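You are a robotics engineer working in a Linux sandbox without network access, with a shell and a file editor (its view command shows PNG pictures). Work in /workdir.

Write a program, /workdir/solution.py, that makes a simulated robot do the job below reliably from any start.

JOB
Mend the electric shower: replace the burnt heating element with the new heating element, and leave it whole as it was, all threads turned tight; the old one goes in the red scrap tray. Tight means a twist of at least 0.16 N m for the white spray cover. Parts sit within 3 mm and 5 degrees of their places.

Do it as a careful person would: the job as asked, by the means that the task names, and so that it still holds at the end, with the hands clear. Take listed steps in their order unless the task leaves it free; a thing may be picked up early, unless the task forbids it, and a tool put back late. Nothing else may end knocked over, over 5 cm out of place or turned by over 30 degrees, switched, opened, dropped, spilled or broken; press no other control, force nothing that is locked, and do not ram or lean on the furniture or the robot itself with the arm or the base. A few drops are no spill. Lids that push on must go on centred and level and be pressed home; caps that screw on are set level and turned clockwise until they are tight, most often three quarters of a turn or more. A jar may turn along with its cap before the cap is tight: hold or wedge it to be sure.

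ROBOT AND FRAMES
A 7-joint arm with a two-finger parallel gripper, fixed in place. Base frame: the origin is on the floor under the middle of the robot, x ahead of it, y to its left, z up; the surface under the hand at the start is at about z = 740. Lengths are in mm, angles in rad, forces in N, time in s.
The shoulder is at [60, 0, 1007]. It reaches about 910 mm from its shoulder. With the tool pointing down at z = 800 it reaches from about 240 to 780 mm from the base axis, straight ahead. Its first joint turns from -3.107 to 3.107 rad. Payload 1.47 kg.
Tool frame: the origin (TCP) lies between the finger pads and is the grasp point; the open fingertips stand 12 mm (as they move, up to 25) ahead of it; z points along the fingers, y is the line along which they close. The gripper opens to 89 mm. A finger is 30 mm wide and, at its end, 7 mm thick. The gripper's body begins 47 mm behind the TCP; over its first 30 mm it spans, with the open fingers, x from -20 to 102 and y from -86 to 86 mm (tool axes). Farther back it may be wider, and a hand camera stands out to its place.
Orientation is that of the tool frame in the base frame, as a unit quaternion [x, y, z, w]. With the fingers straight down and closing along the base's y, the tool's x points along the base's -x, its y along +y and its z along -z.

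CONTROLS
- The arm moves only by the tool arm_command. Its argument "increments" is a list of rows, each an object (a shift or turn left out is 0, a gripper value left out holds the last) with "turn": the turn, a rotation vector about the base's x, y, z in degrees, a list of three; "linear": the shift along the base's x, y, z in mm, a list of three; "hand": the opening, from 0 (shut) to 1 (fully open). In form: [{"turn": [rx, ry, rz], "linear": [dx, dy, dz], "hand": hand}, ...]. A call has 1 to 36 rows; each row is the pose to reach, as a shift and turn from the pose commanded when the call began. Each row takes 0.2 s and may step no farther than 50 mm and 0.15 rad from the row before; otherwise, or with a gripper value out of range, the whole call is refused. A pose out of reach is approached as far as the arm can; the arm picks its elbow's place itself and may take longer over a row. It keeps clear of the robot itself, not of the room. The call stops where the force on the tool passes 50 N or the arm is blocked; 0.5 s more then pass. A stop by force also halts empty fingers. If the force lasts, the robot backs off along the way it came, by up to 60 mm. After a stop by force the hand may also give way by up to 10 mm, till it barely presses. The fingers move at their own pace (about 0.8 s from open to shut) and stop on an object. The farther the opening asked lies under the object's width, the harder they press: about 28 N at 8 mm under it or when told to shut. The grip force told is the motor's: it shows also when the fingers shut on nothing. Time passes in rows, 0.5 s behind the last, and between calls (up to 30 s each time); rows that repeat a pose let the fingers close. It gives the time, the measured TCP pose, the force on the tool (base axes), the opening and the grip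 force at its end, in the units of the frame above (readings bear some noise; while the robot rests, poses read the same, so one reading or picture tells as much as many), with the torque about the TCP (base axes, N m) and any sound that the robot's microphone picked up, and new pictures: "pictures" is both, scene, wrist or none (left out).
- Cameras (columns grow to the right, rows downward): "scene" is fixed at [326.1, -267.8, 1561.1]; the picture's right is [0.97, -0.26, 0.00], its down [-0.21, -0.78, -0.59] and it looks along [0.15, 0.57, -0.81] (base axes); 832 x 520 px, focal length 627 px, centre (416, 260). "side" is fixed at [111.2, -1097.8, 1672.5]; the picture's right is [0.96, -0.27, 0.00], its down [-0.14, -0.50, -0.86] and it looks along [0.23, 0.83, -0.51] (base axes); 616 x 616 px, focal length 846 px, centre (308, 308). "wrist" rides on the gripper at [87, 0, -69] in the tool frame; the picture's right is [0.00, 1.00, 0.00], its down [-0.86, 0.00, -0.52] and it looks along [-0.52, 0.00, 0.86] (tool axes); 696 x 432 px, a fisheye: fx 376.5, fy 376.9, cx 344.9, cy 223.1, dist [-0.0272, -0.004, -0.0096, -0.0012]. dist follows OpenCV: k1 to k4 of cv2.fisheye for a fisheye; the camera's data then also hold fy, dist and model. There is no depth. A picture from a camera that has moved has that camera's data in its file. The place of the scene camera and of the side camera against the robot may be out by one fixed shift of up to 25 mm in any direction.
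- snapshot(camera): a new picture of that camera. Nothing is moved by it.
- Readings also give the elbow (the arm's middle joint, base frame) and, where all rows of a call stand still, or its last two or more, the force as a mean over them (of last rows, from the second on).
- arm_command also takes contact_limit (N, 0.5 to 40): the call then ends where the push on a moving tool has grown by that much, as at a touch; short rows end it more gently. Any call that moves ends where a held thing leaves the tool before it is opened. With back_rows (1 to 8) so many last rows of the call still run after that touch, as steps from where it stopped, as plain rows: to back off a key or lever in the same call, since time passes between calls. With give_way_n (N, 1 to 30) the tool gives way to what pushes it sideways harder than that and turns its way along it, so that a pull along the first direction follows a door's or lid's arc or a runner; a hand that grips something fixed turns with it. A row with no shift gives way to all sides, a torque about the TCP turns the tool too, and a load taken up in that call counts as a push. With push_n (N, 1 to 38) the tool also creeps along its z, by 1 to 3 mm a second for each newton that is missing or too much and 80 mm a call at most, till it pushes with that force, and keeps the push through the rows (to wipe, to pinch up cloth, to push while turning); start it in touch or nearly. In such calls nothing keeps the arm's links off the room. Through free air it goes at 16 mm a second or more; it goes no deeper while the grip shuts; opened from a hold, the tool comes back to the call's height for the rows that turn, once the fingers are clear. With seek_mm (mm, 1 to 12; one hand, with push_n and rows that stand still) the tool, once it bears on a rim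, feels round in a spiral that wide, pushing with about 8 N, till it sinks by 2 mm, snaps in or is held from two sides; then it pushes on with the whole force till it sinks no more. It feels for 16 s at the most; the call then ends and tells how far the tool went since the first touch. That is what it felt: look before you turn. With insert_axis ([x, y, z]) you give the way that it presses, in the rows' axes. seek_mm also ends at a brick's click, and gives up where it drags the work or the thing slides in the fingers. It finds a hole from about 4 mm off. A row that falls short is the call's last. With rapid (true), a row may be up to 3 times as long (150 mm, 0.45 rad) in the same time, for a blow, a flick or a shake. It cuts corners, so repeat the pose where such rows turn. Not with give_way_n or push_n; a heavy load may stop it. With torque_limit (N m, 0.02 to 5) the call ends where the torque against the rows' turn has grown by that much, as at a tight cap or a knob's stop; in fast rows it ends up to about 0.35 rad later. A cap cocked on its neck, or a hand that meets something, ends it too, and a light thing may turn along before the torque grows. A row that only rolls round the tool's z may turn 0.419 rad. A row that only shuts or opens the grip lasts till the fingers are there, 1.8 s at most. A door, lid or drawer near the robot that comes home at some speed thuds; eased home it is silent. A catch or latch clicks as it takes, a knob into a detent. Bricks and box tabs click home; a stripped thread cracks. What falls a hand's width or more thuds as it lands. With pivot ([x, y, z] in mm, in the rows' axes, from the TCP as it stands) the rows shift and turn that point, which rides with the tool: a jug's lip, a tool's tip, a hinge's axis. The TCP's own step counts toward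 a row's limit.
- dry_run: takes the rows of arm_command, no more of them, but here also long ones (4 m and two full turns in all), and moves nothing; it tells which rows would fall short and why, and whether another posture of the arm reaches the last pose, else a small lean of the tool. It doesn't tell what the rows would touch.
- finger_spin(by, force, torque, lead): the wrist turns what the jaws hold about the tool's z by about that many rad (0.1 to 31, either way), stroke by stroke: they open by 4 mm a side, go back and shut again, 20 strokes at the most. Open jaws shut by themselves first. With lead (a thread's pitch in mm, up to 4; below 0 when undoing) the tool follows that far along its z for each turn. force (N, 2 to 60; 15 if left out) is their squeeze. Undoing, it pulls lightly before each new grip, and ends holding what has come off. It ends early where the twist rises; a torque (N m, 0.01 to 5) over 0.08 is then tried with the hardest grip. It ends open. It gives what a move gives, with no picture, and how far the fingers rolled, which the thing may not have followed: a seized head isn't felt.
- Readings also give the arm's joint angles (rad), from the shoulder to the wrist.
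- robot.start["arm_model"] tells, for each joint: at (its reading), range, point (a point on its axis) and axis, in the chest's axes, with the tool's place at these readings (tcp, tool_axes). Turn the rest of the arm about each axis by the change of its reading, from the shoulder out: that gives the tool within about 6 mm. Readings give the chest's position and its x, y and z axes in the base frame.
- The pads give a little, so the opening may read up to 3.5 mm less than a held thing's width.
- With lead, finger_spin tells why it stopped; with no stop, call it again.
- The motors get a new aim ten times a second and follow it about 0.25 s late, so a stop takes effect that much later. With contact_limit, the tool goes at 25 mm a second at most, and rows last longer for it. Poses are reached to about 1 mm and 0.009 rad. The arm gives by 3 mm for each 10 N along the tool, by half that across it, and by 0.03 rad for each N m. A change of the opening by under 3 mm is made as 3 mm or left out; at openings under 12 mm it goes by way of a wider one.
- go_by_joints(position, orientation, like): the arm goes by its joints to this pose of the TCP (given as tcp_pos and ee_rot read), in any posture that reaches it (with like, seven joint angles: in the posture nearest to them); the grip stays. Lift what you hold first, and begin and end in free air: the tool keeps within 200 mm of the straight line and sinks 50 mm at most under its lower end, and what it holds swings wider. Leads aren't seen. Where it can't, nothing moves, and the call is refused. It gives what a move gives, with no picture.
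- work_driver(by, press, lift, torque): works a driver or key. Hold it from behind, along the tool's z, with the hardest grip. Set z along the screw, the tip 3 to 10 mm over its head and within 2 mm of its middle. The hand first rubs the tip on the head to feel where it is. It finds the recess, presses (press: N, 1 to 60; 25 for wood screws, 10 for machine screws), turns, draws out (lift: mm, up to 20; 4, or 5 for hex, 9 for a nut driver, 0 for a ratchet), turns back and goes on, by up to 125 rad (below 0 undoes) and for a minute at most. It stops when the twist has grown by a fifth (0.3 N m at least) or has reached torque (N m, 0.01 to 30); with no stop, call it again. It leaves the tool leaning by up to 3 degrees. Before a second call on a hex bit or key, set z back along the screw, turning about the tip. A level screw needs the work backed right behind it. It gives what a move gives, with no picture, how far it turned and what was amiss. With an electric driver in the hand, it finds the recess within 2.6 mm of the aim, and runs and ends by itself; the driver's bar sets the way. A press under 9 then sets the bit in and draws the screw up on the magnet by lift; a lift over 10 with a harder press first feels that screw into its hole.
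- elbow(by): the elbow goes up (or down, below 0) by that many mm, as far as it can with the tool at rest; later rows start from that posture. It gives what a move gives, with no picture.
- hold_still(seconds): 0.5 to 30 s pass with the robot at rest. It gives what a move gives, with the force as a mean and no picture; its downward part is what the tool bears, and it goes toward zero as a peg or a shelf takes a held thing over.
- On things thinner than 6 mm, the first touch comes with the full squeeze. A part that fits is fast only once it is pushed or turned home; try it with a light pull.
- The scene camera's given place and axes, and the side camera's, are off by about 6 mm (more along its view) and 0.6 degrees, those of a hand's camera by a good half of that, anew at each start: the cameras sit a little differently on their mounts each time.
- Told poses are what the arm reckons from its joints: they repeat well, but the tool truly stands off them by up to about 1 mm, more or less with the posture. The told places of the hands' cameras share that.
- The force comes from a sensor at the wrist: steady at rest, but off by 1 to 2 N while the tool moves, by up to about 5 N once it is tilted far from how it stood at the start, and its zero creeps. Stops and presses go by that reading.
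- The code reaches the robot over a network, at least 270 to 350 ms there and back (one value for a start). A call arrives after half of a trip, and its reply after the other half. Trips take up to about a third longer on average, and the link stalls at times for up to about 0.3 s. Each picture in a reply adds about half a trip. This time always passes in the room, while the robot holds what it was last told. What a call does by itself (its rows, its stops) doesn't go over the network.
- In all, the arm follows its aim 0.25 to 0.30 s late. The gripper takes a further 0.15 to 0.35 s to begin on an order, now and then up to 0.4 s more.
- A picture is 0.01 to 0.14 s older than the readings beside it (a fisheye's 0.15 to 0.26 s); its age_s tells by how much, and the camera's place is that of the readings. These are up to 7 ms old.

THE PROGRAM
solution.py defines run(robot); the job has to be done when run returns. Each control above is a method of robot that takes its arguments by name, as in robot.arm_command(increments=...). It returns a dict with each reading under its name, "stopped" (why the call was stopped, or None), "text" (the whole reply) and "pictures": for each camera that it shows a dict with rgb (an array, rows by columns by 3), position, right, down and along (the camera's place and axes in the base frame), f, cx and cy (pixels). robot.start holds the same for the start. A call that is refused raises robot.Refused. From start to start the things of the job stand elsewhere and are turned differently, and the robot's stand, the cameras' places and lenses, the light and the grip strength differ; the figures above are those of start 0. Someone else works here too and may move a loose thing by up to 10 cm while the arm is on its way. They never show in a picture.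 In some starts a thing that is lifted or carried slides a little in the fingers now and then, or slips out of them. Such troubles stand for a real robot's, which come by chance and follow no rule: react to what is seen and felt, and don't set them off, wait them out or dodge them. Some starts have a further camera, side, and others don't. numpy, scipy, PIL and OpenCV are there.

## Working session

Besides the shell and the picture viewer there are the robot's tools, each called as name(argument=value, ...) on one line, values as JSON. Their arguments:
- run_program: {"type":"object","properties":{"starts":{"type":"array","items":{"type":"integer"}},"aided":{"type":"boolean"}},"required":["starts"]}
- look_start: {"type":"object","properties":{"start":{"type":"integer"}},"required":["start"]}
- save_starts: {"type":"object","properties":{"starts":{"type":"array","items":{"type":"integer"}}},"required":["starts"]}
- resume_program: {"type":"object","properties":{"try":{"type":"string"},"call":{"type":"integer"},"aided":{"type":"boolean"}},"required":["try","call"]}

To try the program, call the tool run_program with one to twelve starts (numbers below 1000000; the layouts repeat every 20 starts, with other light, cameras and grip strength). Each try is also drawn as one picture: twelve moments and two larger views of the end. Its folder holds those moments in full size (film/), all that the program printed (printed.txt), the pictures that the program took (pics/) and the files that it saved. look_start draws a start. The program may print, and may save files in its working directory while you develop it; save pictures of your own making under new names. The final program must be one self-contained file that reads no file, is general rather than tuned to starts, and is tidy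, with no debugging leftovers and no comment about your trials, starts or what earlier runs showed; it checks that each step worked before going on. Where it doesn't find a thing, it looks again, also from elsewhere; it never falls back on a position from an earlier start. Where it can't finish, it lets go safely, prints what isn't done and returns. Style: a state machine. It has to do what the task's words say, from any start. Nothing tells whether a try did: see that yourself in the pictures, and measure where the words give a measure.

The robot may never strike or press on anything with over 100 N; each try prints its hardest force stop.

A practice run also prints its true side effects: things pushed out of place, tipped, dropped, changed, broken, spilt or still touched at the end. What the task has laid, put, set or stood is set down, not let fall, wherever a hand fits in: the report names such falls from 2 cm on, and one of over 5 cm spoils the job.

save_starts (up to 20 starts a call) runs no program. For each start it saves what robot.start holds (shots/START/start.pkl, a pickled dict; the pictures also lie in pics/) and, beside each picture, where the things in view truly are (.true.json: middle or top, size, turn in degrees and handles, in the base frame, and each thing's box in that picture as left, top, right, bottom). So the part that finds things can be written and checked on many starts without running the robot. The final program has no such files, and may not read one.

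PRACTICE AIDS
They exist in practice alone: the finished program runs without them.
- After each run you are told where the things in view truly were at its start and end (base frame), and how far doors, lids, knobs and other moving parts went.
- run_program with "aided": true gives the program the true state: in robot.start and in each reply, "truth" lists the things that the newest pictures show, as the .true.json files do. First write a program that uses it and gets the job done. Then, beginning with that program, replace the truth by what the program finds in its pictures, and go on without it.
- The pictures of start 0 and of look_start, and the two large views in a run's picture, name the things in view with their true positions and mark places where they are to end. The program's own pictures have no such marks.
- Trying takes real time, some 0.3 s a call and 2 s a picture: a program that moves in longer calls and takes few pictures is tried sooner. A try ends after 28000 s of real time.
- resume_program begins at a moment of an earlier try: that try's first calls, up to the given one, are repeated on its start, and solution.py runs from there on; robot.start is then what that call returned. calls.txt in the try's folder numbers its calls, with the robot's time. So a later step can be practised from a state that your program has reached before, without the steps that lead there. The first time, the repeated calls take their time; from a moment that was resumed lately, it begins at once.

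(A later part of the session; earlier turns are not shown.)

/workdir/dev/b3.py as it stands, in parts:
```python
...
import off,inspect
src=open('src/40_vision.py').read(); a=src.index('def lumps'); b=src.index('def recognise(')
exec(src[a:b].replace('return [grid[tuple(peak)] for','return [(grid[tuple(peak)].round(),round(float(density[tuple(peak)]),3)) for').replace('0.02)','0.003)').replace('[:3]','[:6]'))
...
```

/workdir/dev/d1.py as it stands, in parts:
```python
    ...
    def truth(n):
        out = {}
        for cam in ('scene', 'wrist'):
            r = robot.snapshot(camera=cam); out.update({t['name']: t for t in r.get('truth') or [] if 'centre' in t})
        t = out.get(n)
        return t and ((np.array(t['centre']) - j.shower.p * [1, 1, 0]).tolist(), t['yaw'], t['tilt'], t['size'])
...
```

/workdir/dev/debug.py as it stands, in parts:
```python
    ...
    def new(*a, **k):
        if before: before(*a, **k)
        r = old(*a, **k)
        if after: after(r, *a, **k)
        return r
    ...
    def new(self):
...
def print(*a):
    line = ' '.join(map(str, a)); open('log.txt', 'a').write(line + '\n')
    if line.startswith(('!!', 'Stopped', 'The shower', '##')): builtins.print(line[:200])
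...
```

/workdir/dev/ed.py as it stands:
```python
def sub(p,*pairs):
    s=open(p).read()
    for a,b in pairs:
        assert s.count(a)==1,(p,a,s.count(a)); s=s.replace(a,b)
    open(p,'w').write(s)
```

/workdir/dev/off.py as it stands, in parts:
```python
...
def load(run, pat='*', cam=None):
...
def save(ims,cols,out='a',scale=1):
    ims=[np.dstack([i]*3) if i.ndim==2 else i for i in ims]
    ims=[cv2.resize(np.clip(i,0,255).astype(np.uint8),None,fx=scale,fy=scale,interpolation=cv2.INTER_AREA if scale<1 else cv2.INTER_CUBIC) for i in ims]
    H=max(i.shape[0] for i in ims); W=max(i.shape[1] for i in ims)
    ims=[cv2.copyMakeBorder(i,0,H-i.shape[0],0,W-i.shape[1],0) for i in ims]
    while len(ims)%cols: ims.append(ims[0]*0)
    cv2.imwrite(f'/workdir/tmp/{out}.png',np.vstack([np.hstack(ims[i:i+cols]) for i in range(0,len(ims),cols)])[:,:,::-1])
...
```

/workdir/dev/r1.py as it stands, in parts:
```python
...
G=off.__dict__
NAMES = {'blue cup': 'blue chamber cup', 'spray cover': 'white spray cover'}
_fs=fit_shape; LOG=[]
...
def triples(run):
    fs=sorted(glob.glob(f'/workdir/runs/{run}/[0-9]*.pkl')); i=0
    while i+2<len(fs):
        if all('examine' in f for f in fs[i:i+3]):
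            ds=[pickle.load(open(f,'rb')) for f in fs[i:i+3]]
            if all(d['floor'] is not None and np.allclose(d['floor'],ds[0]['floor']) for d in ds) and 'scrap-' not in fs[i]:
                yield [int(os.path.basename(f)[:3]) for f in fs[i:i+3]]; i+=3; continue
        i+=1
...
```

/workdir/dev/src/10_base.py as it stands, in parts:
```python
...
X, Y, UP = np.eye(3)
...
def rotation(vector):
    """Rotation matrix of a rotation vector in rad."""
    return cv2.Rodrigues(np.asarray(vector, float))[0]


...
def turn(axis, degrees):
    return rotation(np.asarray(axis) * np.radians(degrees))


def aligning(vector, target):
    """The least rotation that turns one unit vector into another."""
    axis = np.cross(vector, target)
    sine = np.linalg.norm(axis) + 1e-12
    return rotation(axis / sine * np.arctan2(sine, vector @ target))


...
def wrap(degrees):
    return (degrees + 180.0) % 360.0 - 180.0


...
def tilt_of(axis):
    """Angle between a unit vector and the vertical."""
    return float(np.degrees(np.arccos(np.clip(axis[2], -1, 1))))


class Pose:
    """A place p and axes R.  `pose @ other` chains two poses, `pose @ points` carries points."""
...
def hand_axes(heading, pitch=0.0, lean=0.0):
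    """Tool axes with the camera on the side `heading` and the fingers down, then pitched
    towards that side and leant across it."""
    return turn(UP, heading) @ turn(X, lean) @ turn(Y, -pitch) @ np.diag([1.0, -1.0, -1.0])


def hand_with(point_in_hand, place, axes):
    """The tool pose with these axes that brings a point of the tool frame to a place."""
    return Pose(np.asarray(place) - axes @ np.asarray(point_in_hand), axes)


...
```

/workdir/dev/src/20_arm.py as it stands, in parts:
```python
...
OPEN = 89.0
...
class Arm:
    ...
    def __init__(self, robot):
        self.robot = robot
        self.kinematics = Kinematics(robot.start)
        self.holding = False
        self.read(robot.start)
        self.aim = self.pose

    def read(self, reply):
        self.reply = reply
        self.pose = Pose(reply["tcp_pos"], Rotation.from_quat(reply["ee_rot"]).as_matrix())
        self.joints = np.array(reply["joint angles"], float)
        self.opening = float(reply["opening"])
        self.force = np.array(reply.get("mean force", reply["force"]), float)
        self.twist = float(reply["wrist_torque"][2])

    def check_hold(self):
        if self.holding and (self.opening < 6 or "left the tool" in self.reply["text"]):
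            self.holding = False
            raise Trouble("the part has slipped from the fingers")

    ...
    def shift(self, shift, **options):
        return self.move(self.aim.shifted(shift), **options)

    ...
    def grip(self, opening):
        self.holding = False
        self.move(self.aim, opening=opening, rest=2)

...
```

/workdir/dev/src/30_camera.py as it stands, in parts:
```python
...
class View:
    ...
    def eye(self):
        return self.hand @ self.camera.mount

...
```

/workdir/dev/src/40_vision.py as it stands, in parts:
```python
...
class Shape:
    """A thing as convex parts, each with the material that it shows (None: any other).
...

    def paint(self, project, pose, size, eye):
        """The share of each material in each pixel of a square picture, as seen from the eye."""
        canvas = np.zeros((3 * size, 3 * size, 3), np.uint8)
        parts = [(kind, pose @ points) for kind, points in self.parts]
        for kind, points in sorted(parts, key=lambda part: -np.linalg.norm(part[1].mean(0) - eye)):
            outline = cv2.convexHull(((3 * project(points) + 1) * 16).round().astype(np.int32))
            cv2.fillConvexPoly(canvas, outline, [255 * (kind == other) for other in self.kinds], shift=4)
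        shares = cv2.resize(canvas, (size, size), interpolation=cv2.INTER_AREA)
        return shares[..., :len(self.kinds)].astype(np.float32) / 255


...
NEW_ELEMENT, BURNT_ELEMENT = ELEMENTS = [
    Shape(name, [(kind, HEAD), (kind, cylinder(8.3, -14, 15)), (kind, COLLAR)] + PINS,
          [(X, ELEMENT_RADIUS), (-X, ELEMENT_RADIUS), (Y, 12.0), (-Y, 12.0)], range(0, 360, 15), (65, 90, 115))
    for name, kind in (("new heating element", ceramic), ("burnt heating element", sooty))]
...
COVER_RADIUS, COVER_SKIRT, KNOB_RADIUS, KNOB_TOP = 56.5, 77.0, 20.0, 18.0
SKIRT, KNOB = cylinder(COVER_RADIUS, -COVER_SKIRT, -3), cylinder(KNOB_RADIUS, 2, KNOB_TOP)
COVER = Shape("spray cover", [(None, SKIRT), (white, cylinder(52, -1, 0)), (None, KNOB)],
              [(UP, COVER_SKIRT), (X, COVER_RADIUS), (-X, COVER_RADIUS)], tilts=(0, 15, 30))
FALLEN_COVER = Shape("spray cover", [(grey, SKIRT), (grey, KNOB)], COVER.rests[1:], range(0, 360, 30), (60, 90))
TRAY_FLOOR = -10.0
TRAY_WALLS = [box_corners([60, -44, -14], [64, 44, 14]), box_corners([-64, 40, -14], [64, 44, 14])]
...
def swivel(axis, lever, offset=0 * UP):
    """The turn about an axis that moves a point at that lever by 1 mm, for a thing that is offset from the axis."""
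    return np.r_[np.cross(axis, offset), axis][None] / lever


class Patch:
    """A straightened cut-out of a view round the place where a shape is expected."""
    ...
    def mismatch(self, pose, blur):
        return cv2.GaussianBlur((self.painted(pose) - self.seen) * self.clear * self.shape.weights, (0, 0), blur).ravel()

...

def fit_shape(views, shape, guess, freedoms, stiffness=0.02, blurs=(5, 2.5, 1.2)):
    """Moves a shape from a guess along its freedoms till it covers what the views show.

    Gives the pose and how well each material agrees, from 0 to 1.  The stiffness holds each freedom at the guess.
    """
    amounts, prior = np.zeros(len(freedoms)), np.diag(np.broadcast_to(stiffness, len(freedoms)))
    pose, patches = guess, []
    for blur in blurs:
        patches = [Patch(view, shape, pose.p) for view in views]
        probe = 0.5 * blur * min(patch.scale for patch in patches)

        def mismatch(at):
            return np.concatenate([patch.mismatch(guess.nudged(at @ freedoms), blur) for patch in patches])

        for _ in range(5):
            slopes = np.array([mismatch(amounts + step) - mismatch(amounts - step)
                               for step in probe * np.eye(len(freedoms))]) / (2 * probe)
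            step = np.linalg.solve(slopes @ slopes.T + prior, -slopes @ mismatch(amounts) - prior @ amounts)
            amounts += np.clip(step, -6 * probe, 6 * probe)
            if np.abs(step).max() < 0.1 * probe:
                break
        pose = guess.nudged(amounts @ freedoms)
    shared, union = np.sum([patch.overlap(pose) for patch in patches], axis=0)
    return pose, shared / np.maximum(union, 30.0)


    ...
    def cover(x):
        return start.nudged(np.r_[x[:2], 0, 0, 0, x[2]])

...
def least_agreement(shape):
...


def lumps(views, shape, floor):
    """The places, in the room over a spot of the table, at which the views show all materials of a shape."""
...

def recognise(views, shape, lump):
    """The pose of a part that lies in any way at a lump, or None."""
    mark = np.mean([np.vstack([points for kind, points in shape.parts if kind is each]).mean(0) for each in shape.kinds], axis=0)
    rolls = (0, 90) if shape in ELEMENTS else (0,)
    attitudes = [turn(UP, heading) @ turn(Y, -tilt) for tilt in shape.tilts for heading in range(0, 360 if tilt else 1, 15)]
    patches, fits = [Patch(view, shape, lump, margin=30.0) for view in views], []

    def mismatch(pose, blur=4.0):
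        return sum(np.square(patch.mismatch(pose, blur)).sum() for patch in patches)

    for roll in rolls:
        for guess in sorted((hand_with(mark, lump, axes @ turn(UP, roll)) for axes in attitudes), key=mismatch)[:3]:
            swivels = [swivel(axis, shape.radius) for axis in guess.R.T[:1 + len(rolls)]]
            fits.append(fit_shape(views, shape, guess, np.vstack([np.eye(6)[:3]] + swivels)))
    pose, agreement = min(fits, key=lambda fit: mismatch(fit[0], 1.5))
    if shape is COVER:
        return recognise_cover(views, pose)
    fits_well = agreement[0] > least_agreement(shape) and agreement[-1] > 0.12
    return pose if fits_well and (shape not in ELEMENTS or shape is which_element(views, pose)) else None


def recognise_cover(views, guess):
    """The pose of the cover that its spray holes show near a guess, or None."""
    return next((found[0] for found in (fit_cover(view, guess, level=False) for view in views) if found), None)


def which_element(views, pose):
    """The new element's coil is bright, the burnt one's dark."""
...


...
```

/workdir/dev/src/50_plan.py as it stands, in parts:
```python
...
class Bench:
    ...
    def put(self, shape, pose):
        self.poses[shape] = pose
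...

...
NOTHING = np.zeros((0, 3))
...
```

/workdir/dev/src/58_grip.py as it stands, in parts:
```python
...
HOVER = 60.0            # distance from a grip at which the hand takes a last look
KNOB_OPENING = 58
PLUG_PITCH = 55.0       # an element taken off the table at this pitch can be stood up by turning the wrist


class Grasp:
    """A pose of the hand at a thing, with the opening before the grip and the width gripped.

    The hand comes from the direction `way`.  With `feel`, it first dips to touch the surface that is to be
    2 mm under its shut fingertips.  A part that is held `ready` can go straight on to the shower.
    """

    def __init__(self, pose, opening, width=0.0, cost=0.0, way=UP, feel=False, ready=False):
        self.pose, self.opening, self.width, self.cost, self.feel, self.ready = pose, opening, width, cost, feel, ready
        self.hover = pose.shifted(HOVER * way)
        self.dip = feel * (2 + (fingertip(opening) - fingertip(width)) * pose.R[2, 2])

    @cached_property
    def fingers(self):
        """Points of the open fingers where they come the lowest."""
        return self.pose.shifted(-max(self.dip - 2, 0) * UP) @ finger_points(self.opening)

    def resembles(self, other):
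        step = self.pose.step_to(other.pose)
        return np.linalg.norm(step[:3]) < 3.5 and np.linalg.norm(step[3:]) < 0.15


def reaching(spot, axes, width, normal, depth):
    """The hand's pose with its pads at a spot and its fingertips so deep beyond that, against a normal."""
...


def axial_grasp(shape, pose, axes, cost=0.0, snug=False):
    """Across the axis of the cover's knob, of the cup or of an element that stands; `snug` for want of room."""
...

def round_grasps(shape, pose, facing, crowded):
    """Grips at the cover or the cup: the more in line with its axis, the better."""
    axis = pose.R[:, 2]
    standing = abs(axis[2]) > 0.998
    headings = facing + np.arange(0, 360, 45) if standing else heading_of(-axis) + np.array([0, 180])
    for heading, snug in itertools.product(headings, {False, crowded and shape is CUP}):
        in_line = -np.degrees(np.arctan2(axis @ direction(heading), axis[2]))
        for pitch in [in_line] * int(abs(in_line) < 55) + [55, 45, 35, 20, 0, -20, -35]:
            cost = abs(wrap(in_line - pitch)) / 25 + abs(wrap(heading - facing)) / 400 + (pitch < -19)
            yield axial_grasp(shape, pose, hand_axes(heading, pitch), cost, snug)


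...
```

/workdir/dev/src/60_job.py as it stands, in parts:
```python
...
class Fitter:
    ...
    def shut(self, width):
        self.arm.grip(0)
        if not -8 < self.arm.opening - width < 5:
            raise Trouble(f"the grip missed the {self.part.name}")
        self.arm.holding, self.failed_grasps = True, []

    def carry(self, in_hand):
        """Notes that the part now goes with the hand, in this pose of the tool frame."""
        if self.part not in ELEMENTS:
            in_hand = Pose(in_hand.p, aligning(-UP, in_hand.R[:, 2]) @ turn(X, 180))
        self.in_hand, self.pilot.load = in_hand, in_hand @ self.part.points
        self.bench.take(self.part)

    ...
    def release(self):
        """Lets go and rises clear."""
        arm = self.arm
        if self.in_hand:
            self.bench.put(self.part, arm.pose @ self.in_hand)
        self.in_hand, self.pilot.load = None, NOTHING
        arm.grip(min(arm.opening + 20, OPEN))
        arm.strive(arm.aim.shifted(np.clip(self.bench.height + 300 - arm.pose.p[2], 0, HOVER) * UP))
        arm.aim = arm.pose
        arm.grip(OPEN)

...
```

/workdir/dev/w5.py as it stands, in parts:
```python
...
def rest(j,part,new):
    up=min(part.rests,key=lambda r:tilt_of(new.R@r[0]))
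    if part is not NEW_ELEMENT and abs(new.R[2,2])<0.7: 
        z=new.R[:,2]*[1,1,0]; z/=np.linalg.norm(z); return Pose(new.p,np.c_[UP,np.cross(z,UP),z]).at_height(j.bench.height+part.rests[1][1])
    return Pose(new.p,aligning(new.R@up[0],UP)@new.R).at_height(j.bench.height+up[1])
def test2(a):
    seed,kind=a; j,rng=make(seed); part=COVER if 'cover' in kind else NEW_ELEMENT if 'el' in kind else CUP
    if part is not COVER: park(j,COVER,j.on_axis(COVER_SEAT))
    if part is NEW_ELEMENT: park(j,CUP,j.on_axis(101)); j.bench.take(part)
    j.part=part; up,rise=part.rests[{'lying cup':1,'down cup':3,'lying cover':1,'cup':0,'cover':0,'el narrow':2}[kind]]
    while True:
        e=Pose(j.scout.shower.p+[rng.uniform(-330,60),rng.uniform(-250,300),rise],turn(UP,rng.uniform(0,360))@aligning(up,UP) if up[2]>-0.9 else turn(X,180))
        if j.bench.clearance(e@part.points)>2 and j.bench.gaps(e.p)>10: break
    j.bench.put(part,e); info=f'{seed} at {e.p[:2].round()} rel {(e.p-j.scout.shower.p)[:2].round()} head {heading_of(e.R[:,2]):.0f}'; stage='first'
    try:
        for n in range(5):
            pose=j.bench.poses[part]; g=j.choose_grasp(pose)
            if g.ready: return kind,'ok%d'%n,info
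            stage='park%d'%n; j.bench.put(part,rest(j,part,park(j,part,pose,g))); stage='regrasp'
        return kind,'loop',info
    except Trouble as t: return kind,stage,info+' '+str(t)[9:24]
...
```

View /workdir/tmp/a.png

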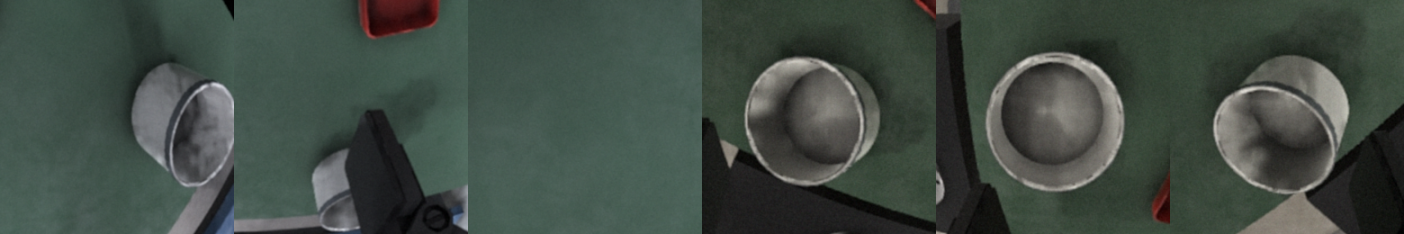

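```bash
cd /workdir/dev; python3 - <<'E'
from ed import sub
sub('src/40_vision.py',
('''              [(UP, COVER_SKIRT), (X, COVER_RADIUS), (-X, COVER_RADIUS)], tilts=(0, 15, 30))
FALLEN_COVER = Shape("spray cover", [(grey, SKIRT), (grey, KNOB)], COVER.rests[1:], range(0, 360, 30), (60, 90))
''','''              [(UP, COVER_SKIRT), (X, COVER_RADIUS), (-X, COVER_RADIUS), (-UP, KNOB_TOP), (turn(Y, 152) @ UP, 25.0)],
              tilts=(0, 15, 30))
FALLEN_COVER = Shape("spray cover", [(grey, SKIRT), (grey, KNOB)], COVER.rests[1:], range(0, 360, 30), (60, 90, 120, 152, 180))
'''),
("range(0, 360 if tilt else 1, 15)]","range(0, 360 if tilt % 180 else 1, 15)]"))
E
cat > b6.py <<'E'
from r1 import *
import multiprocessing as mp
def one(a):
    run,idx=a; vs=load(run,idx); floor=vs[0].d['floor']; T={}
    for v in vs: T.update(v.truth)
    t=T.get('white spray cover')
    if not t or np.abs(np.array(t['centre'])-floor)[:2].max()>100: return
    out=[]
    def fs(views,shape,*a,**k):
        r=_fs(views,shape,*a,**k); ps=[Patch(v,shape,np.array(t['centre'],float),30) for v in views]
        out.append('%.0f:%.2f/%.0f'%(tilt_of(r[0].R[:,2]),r[1][0],sum(np.square(p.mismatch(r[0],1.5)).sum() for p in ps))); return r
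    G['fit_shape']=fs
    L=[l for l in lumps(vs,FALLEN_COVER,floor) if l[0]>200 and l[2]<860][:1]
    r=L and recognise(vs,FALLEN_COVER,L[0])
    return f"{run} {idx[0]} true {t['tilt']} lump {L and (L[0]-t['centre']).round()} -> {r and ((r@[0,0,-29.5]-t['centre']).round(1),round(tilt_of(r.R[:,2])))} {' '.join(out)}".replace('array','')
from r1 import _fs
jobs=[(run,idx) for run in ('046_start468','046_start475','046_start479','040_start11','040_start18') for idx in [i for i in triples(run) if 'cover' in load(run,i[:1])[0].d['part']][:9]]
with mp.Pool(2) as P:
    for r in P.imap(one,jobs):
        if r: print(r)
E
time OMP_NUM_THREADS=1 timeout 570 python3 b6.py
```

```text
046_start468 25 true 180 lump [ -5.  25. -29.] -> (([-0.6,  0.5,  1.8]), 178) 178:0.96/2708 178:0.96/2709 178:0.96/2710
046_start468 28 true 180 lump [ -4.   0. -29.] -> (([-0.8,  0.1,  2.3]), 178) 179:0.97/4226 178:0.97/4224 178:0.97/4226
046_start468 32 true 180 lump [ -1.  -5. -29.] -> (([0.1, 0.4, 2.5]), 180) 180:0.98/3306 148:0.90/4965 148:0.90/4962
046_start468 36 true 180 lump [  2.   5. -29.] -> (([-0.2,  0.4,  2. ]), 179) 179:0.96/3736 179:0.96/3737 179:0.96/3736
046_start468 39 true 180 lump [ -4.   4. -29.] -> (([-0.5,  0.2,  2.2]), 179) 179:0.96/4180 178:0.96/4206 177:0.95/4312
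046_start468 43 true 180 lump [ -2.  -3. -29.] -> (([-0.5,  0.2,  1.9]), 179) 179:0.96/4227 147:0.89/5918 180:0.96/4226
046_start468 46 true 180 lump [-10.   3. -29.] -> (([-0.6,  0.3,  2.2]), 179) 179:0.97/3528 179:0.97/3530 179:0.97/3529
046_start475 28 true 180 lump [] -> [] 
046_start475 31 true 180 lump [ 32.  13. -28.] -> (([-0.8,  0.6,  5.3]), 178) 116:0.89/18876 178:0.96/17061 138:0.89/18914
046_start475 34 true 180 lump [] -> [] 
046_start479 107 true 180 lump [ -2.   2. -29.] -> (([-0.8, -1.2,  1.3]), 179) 179:0.98/198 153:0.90/1660 179:0.98/200
046_start479 111 true 180 lump [ -9.   2. -29.] -> (([-1.2, -1. ,  1.3]), 178) 178:0.97/247 178:0.97/244 178:0.97/248
046_start479 114 true 180 lump [-16.   4. -29.] -> (([-1.8, -1.4,  0.9]), 178) 177:0.97/283 178:0.97/282 178:0.97/283
046_start479 118 true 180 lump [ -5.  -2. -29.] -> (([-0.9, -1. ,  1.8]), 179) 179:0.98/211 179:0.98/209 179:0.98/211
046_start479 121 true 180 lump [  9.   1. -29.] -> (([-0.7, -1.4,  1.4]), 180) 180:0.98/187 180:0.98/186 180:0.98/185
040_start11 19 true 180 lump [ -8.  10. -29.] -> (([-2.2, -0. ,  0.8]), 178) 153:0.92/1459 153:0.92/1447 178:0.97/358
040_start11 23 true 180 lump [-10.   2. -29.] -> (([-2.1, -0.1,  1. ]), 178) 178:0.97/387 178:0.97/389 178:0.97/389
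040_start11 26 true 180 lump [  8.   5. -29.] -> (([-1.8, -0.1,  2.1]), 179) 179:0.98/365 180:0.98/366 172:0.94/804
040_start11 30 true 180 lump [-12.  -6. -29.] -> (([-2.1, -0.1,  1.3]), 178) 178:0.97/368 178:0.97/365 151:0.90/1876
040_start11 33 true 180 lump [ -9.   5. -29.] -> (([-2.2,  0. ,  1.4]), 179) 179:0.97/400 178:0.97/402 178:0.97/401
040_start11 36 true 180 lump [  1.  -3. -29.] -> (([-2.2,  0.5,  1.3]), 179) 179:0.97/401 179:0.97/402 179:0.97/402
040_start11 39 true 180 lump [ -8.  11. -29.] -> (([-1.9, -0.1,  1.3]), 179) 179:0.97/426 142:0.88/2238 179:0.97/426
040_start11 43 true 180 lump [ -6.  -3. -29.] -> (([-2.1,  0.4,  1.7]), 179) 179:0.98/321 179:0.98/319 179:0.98/321
040_start18 19 true 152 lump [-50.   5. -32.] -> (([-6.8,  8.4, 18.7]), 108) 108:0.89/13009 107:0.89/12997 108:0.89/13001
040_start18 22 true 152 lump [ 44.  -5. -32.] -> (([9.7, 7.3, 8. ]), 128) 128:0.91/11889 128:0.92/11928 116:0.90/12344
real	0m15.386s
user	0m27.560s
sys	0m0.793s
```

```bash
cd /workdir/dev; cat > b7.py <<'E'
from off import *
for idx in ([19,20,21],[22,23,24]):
    vs=load('040_start18',idx); t=vs[1].truth['white spray cover']; c=np.array(t['centre'],float); S=FALLEN_COVER
    L=[l for l in lumps(vs,S,vs[0].d['floor'])]; print(np.round(np.array(L)-c))
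    lump=[l for l in L if l[0]>200 and l[2]<860][0]
    for cen in (lump,c):
      ps=[Patch(v,S,c,30) for v in vs]; mm=lambda p,b=4.:sum(np.square(q.mismatch(p,b)).sum() for q in ps); out=[]
      for tilt in S.tilts:
        g=min((hand_with([0,0,-15],cen,turn(UP,h)@turn(Y,-tilt)) for h in range(0,360,15)),key=mm)
        p,a=fit_shape(vs,S,g,np.vstack([np.eye(6)[:3]]+[swivel(x,S.radius) for x in g.R.T[:2]])); out.append('%d>%.0f:%.2f/%.0f'%(tilt,tilt_of(p.R[:,2]),a[0],mm(p,1.5)))
      print(*out)
save([np.dstack([q.seen[...,0]]*3)*255 for q in ps],3)
E
OMP_NUM_THREADS=1 python3 b7.py
```

```text
[[-50.   5. -32.]]
60>44:0.89/13094 90>107:0.89/12987 120>108:0.89/13009 152>150:0.97/11495 180>166:0.77/13619
60>74:0.88/12656 90>91:0.89/13457 120>150:0.97/11495 152>150:0.97/11494 180>168:0.92/12814
[[-174.   22.   64.]
 [  44.   -5.  -32.]]
60>28:0.98/10155 90>116:0.90/12344 120>128:0.91/11889 152>147:0.90/12119 180>156:0.90/12067
60>40:0.91/11521 90>104:0.89/12823 120>152:0.98/10153 152>152:0.98/10152 180>152:0.98/10153
```

View /workdir/tmp/a.png

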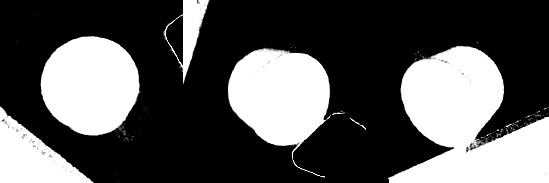

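```bash
cd /workdir/dev; python3 - <<'E'
from ed import sub
s=open('src/40_vision.py').read(); a=s.index('def recognise(views'); b=s.index('def recognise_cover')
s=s[:a]+'''def fit_freely(views, shape, lump):
    """Fits a shape at a lump from its likeliest attitudes.  Gives the best pose and its agreement."""
    rolls = (0, 90) if shape in ELEMENTS else (0,)
    attitudes = [turn(UP, heading) @ turn(Y, -tilt) for tilt in shape.tilts for heading in range(0, 360 if tilt % 180 else 1, 15)]
    patches, fits = [Patch(view, shape, lump, margin=30.0) for view in views], []

    def mismatch(pose, blur=4.0):
        return sum(np.square(patch.mismatch(pose, blur)).sum() for patch in patches)

    for roll in rolls:
        for guess in sorted((hand_with(shape.mark, lump, axes @ turn(UP, roll)) for axes in attitudes), key=mismatch)[:3]:
            swivels = [swivel(axis, shape.radius) for axis in guess.R.T[:1 + len(rolls)]]
            fits.append(fit_shape(views, shape, guess, np.vstack([np.eye(6)[:3]] + swivels)))
    return min(fits, key=lambda fit: (tilt_of(fit[0].R[:, 2]) < min(shape.tilts) - 25, mismatch(fit[0], 1.5)))


def recognise(views, shape, lump):
    """The pose of a part that lies in any way at a lump, or None."""
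    pose, agreement = fit_freely(views, shape, lump)
    if np.linalg.norm(pose @ shape.mark - lump) > 20:
        pose, agreement = fit_freely(views, shape, pose @ shape.mark)
    if shape is COVER:
        return recognise_cover(views, pose)
    fits_well = agreement[0] > least_agreement(shape) and agreement[-1] > 0.12
    return pose if fits_well and (shape not in ELEMENTS or shape is which_element(views, pose)) else None


'''+s[b:]
open('src/40_vision.py','w').write(s)
sub('src/40_vision.py',
('''    def paint(self, project, pose, size, eye):''','''    @cached_property
    def mark(self):
        """The point between its materials."""
        return np.mean([np.mean([points.mean(0) for kind, points in self.parts if kind is each], axis=0, )
                        for each in self.kinds], axis=0)

    def paint(self, project, pose, size, eye):'''.replace("np.mean([points.mean(0) for kind, points in self.parts if kind is each], axis=0, )","ConvexHull_MARK")))
sub('src/40_vision.py',("ConvexHull_MARK","np.vstack([points for kind, points in self.parts if kind is each]).mean(0)"))
sub('src/58_grip.py',
('''def round_grasps(shape, pose, facing, crowded):
    """Grips at the cover or the cup: the more in line with its axis, the better."""
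    axis = pose.R[:, 2]
''','''def rim_grasp(cover, axes, side, cost):
    """Pinches the wall of the cover that lies upside down, on one side of the hand."""
    spot = cover @ ((8 - COVER_SKIRT) * UP) + side * (COVER_RADIUS - WALL / 2) * axes[:, 1]
    return Grasp(reaching(spot, axes, WALL, -cover.R[:, 2], 8.0), 26, WALL, cost, way=-cover.R[:, 2])


def round_grasps(shape, pose, facing, crowded):
    """Grips at the cover or the cup: the more in line with its axis, the better."""
    axis = pose.R[:, 2]
'''),
('''            yield axial_grasp(shape, pose, hand_axes(heading, pitch), cost, snug)
''','''            if shape is not COVER or axis[2] > -0.5:
                yield axial_grasp(shape, pose, hand_axes(heading, pitch), cost, snug)
            elif abs(wrap(in_line - pitch)) > 120:
                yield from (rim_grasp(pose, hand_axes(heading, pitch), side, cost) for side in (1, -1))
'''),
("KNOB_OPENING = 58\n","KNOB_OPENING = 58\nWALL = 3.0              # thickness of the cover's wall\n"))
sub('src/20_arm.py',
('''        if self.holding and (self.opening < 6 or "left the tool" in self.reply["text"]):''',
'''        if self.holding and (self.opening < self.gripped - 8 or "left the tool" in self.reply["text"]):'''),
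("        self.holding = False\n        self.read(robot.start)","        self.holding, self.gripped = False, 0.0\n        self.read(robot.start)"))
sub('src/60_job.py',
("        self.arm.holding, self.failed_grasps = True, []","        self.arm.holding, self.arm.gripped, self.failed_grasps = True, self.arm.opening, []"),
('''            in_hand = Pose(in_hand.p, aligning(-UP, in_hand.R[:, 2]) @ turn(X, 180))
''','''            axis = in_hand.R[:, 2]
            in_hand = Pose(in_hand.p, aligning(Y, np.cross(axis, np.cross(Y, axis)) / np.hypot(axis[0], axis[2]))
                           @ turn(Y, np.degrees(np.arctan2(axis[0], axis[2]))))
'''.replace('''aligning(Y, np.cross(axis, np.cross(Y, axis)) / np.hypot(axis[0], axis[2]))
                           @ turn(Y, np.degrees(np.arctan2(axis[0], axis[2]))))''','''rotation(Y * np.arctan2(axis[0], axis[2])) @ rotation(-X * np.arcsin(axis[1])))''')),
('''        arm = self.arm
        if self.in_hand:
            self.bench.put(self.part, arm.pose @ self.in_hand)
        self.in_hand, self.pilot.load = None, NOTHING
        arm.grip(min(arm.opening + 20, OPEN))
''','''        arm, pinching = self.arm, self.arm.holding and self.arm.gripped < 3 * WALL
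        if self.in_hand:
            self.bench.put(self.part, arm.pose @ self.in_hand)
        self.in_hand, self.pilot.load = None, NOTHING
        arm.grip(min(arm.opening + 20, OPEN))
        if pinching:
            arm.shift(-35 * self.bench.poses[COVER].R[:, 2], pace=10.0)
'''))
sub('w5.py',("'el narrow':2}","'el narrow':2,'down cover':3,'lean cover':4}"),("if up[2]>-0.9 else turn(X,180))","if up[2]>-0.99 else turn(X,180))"),
("    if part is not NEW_ELEMENT and abs(new.R[2,2])<0.7: ","    if part is not NEW_ELEMENT and abs(new.R[2,2])<0.6: "))
E
python3 - <<'E'
from off import *
rng=np.random.default_rng(0)
for _ in range(3):
    axis=rng.normal(size=3); axis/=np.linalg.norm(axis); R=rotation(Y * np.arctan2(axis[0], axis[2])) @ rotation(-X * np.arcsin(axis[1])); print(axis,R[:,2],R[1,0])
E
OMP_NUM_THREADS=1 timeout 570 python3 b6.py | tail -3;  OMP_NUM_THREADS=1 timeout 400 python3 w5.py 30 'down cover' 'lean cover' 'lying cover' 'down cup'
```

```text
[ 0.19 -0.2   0.96] [ 0.19 -0.2   0.96] 0.0
[ 0.16 -0.82  0.55] [ 0.16 -0.82  0.55] 0.0
[ 0.74  0.54 -0.4 ] [ 0.74  0.54 -0.4 ] 0.0
040_start11 43 true 180 lump [ -6.  -3. -29.] -> (([-2.1,  0.4,  1.7]), 179) 179:0.98/321 179:0.98/319 179:0.98/321
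040_start18 19 true 152 lump [-50.   5. -32.] -> (([-7. ,  8.3, 19.1]), 109) 108:0.89/13009 107:0.89/12997 108:0.89/13001 108:0.88/13021 108:0.88/13018 109:0.88/13007
040_start18 22 true 152 lump [ 44.  -5. -32.] -> (([ 7. , 10. , 10.4]), 131) 128:0.91/11889 128:0.92/11928 116:0.90/12344 130:0.91/11716 128:0.91/11835 131:0.91/11645
down cover {'ok2': 30}
lean cover {'ok2': 29, 'first': 1}
   first 11 at [454. 690.] rel [-116.  290.] head -106 no room for the
lying cover {'ok1': 26, 'first': 4}
   first 7 at [ 485. -117.] rel [-85.  33.] head -1 no room for the
   first 13 at [ 627. -483.] rel [  57. -233.] head 36 no room for the
   first 14 at [304. 603.] rel [-266.  203.] head 84 no room for the
   first 18 at [362. -95.] rel [-208.  155.] head 147 no room for the
down cup {'ok2': 26, 'ok3': 3, 'park0': 1}
   park0 12 at [417. 407.] rel [-153.    7.] head -90 no free place o
```

```bash
cd /workdir/dev; python3 - <<'E'
from ed import sub
sub('src/40_vision.py',
('''        return np.mean([np.vstack([points for kind, points in self.parts if kind is each]).mean(0)
                        for each in self.kinds], axis=0)
''','''        groups = [np.vstack([points for kind, points in self.parts if kind is each]) for each in self.kinds]
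        return np.mean([(points.min(0) + points.max(0)) / 2 for points in groups], axis=0)
'''),
('''        for guess in sorted((hand_with(shape.mark, lump, axes @ turn(UP, roll)) for axes in attitudes), key=mismatch)[:3]:
            swivels = [swivel(axis, shape.radius) for axis in guess.R.T[:1 + len(rolls)]]
            fits.append(fit_shape(views, shape, guess, np.vstack([np.eye(6)[:3]] + swivels)))
''','''        guesses = sorted((hand_with(shape.mark, lump, axes @ turn(UP, roll)) for axes in attitudes), key=mismatch)
        while guesses and len(fits) < (6 if roll == rolls[-1] else 3):
            axes = guesses[0].R.T
            swivels = [swivel(axis, shape.radius) for axis in axes[:1 + len(rolls)]]
            fits.append(fit_shape(views, shape, guesses[0], np.vstack([np.eye(6)[:3]] + swivels)))
            guesses = [guess for guess in guesses if guess.R[:, 2] @ axes[2] < 0.88]
'''))
E
OMP_NUM_THREADS=1 timeout 570 python3 b6.py | awk 'NR%4==0 || /start18|start475/' | cut -c1-150
time OMP_NUM_THREADS=1 timeout 570 python3 r1.py 040_start5:16 040_start16:35 036_start6:20,32,35 036_start9:20,29 036_start13:20,38,41,68,83,150 036_start15:20,26,41 037_start10 037_start15 046_start466 | grep -v rejected | cut -c1-100
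```

```text
046_start468 36 true 180 lump [  2.   5. -29.] -> (([-0.2,  0.3,  2. ]), 179) 179:0.96/3735 115:0.88/5677 134:0.86/5995 93:0.87/6138 112:0.88/5402 119
046_start475 28 true 180 lump [] -> [] 
046_start475 31 true 180 lump [ 32.  13. -28.] -> (([-1. ,  0.6,  5.4]), 178) 178:0.96/17059 131:0.89/19063 133:0.89/18957 60:0.89/18493 106:0.89/1886
046_start475 34 true 180 lump [] -> [] 
046_start479 111 true 180 lump [ -9.   2. -29.] -> (([-1.1, -1.1,  1.3]), 178) 178:0.97/248 113:0.90/1929 113:0.89/2040 90:0.90/2320 122:0.89/2403 87:
040_start11 19 true 180 lump [ -8.  10. -29.] -> (([-2.2, -0. ,  0.7]), 178) 151:0.92/1507 178:0.97/355 178:0.97/355 178:0.97/358 124:0.88/2392 122:0.
040_start11 33 true 180 lump [ -9.   5. -29.] -> (([-2.2,  0. ,  1.4]), 179) 179:0.97/400 112:0.89/2092 127:0.89/2177 120:0.88/2326 85:0.90/2436 85:0.
040_start18 19 true 152 lump [-50.   5. -32.] -> (([-0.1,  0.9,  3.9]), 150) 108:0.89/13006 150:0.97/11495 115:0.88/13154 103:0.88/13374 150:0.93/1177
040_start18 22 true 152 lump [ 44.  -5. -32.] -> (([ 6.7, 10.2, 11.2]), 132) 149:0.90/12117 115:0.90/12354 28:0.98/10154 128:0.92/11931 101:0.90/12485
040_start5 16 spray near [0.1 0.2 0.4] tilt 0/0 roll 0 0  0s [ 0.16 -0.13  0.13]
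040_start16 35 new h near [-0.3  0.6  1.2] tilt 90/94 roll 90 0.77 [0.77, 0.67] 24s [0.27 0.2  0.25]
036_start6 20 burnt near [-1.6 -0.8 -3.9] tilt 90/90 roll 0 0.74 [0.71, 0.44] 5s [-0.85 -1.08 -0.47]
036_start6 32 new h near [-1.5 -1.4  0.1] tilt 90/90 roll 0 0.82 [0.82, 0.54] 4s [0.31 0.39 0.44]
036_start6 35 new h far  [-1.9 -0.7  0.1] tilt 90/90 roll 0 0.74 [0.73, 0.44] 3s [0.03 0.13 0.08]
036_start9 20 burnt near [ 0.6 -0.9 -1.7] tilt 90/90 roll 0 0.69 [0.66, 0.45] 5s [-0.86 -0.82 -0.64]
036_start9 29 new h near [-0.3  0.9  2.3] tilt 90/90 roll 0 0.69 [0.69, 0.49] 5s [-0.07  0.09  0.1 ]
036_start13 20 burnt near [ 0.5 -0.   1.2] tilt 90/90 roll 90 0.65 [0.64, 0.18] 5s [-0.57 -0.72 -0.9
036_start13 38 burnt near [-0.  -1.  -1.8] tilt 90/90 roll 0 0.7 [0.69, 0.4] 5s [-0.87 -0.89 -0.93]
036_start13 41 new h near [-0.2 -0.5  2.2] tilt 90/90 roll 0 0.88 [0.88, 0.63] 4s [0.49 0.46 0.27]
036_start13 83 new h near [-0.2  0.3  2.2] tilt 90/90 roll 0 0.79 [0.79, 0.51] 5s [0.08 0.48 0.17]
036_start15 20 burnt near [-0.7 -0.7 -1.8] tilt 90/90 roll 0 0.71 [0.69, 0.52] 5s [-0.88 -0.69 -0.64
036_start15 26 new h far  [-0.7 -0.3  2.2] tilt 90/90 roll 0 0.76 [0.76, 0.53] 4s [0.57 0.31 0.42]
036_start15 41 burnt far  [-3.6 -1.2  1.2] tilt 90/90 roll 90 0.58 [0.58, 0.41] 3s [-4.28 -1.64 -0.9
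037_start10 16 spray near [ 0.1 -1.4  1.4] tilt 1/0 roll 1 0  1s [0.2  0.03 0.17]
037_start10 24 burnt near [-1.  -2.4 -2. ] tilt 90/90 roll 0 0.71 [0.68, 0.5] 4s [-0.59 -0.76 -0.4 ]
037_start10 27 new h near [-0.1 -1.4  2. ] tilt 90/90 roll 0 0.78 [0.78, 0.6] 5s [0.39 0.5  0.23]
037_start10 31 new h near [ 0.1 -1.1  2. ] tilt 90/90 roll 0 0.83 [0.8, 0.59] 5s [0.3  0.59 0.49]
037_start15 16 spray near [-0.2 -0.3  1.6] tilt 0/0 roll 0 0  1s [0.14 0.02 0.43]
037_start15 24 burnt near [-0.4 -0.8 -1.8] tilt 90/90 roll 0 0.7 [0.68, 0.56] 5s [-0.73 -0.68 -0.64]
037_start15 27 new h near [-0.6  0.2  2.2] tilt 90/90 roll 0 0.81 [0.81, 0.5] 5s [0.36 0.72 0.54]
037_start15 35 spray near [ 0.  -0.5  1.9] tilt 0/0 roll 0 0  0s [ 0.07 -0.04  0.17]
046_start466 17 blue  near [-0.3 -0.4  0.1] tilt 90/90 roll 0 0.95 [0.95] 2s [ 0.07 -0.16 -0.06]
046_start466 21 blue  near [-1.1  0.2  0.1] tilt 90/90 roll 0 0.93 [0.93] 2s [ 0.39 -0.01  0.24]
046_start466 29 blue  near [0.1 0.6 0.6] tilt 0/0 roll 0 0.92 [0.92] 2s [ 0.09  0.07 -0.01]
046_start466 35 burnt near [ 0.6  0.6 -3.4] tilt 90/90 roll 0 0.71 [0.68, 0.43] 4s [-0.94 -1.19 -0.4
046_start466 38 new h near [-0.6  0.7  0.6] tilt 90/90 roll 0 0.81 [0.81, 0.61] 4s [0.39 0.3  0.44]
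046_start466 47 spray near [0.2 0.6 1.3] tilt 0/0 roll 0 0  0s [0.23 0.16 0.22]
real	3m7.907s
user	5m58.410s
sys	0m2.146s
```

```bash
cd /workdir/dev; ls; ls src; wc -l src/*.py; cat build.sh; cat drops.py; ls /workdir; ls /workdir/runs 2>/dev/null | tail -20
```

```text
b1.py
b2.py
b3.py
b4.py
b5.py
b6.py
b7.py
build.sh
c1.py
c2.py
c3.py
c4.py
c5.py
c6.py
c7.py
d0.py
d1.py
debug.py
debug2.py
debug_v1.py
drops.py
e1.py
e10.py
e11.py
e12.py
e2.py
e3.py
e4.py
e5.py
e6.py
e7.py
e8.py
e9.py
ed.py
exp.py
explib.py
fix6.npy
g1.py
geo.py
ik1.py
ik2.py
k1.py
k2.py
k3.py
k4.py
k5.py
l1.py
layouts.pkl
m1.py
mont.py
off.py
p1.py
q1.py
q2.py
q3.py
q4.py
r1.py
show.sh
src
src_v1
sum.sh
t1.py
t2.py
t3.py
t4.py
t5.py
u1.py
v1.py
v2.py
v3.py
w1.py
w2.py
w3.py
w4.py
w5.py
w6.py
x1.py
10_base.py
20_arm.py
30_camera.py
40_vision.py
50_plan.py
55_scout.py
58_grip.py
60_job.py
  124 src/10_base.py
  194 src/20_arm.py
  136 src/30_camera.py
  366 src/40_vision.py
  197 src/50_plan.py
  144 src/55_scout.py
   96 src/58_grip.py
  472 src/60_job.py
 1729 total
#!/bin/bash
# build.sh final | dev | <experiment files...>
cd /workdir/dev
if [ "$1" = final ]; then cat src/*.py > ../solution.py
elif [ "$1" = dev ]; then cat src/*.py debug.py > ../solution.py
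else cat src/*.py debug.py "$@" > ../solution.py; fi
python3 -m py_compile ../solution.py && wc -l ../solution.py; rm -rf ../__pycache__
DROPS.update({0:0.5,1:0.6,2:0.6,3:0.6,4:0.6,5:0.5,'range':(10,300)})
dev
pics
runs
shots
solution.py
start0
tmp
043_start438
044_start420
044_start423
044_start424
044_start428
044_start430
044_start431
044_start433
044_start435
044_start439
044_start449
045_start420
046_start461
046_start462
046_start465
046_start466
046_start468
046_start473
046_start475
046_start479
```

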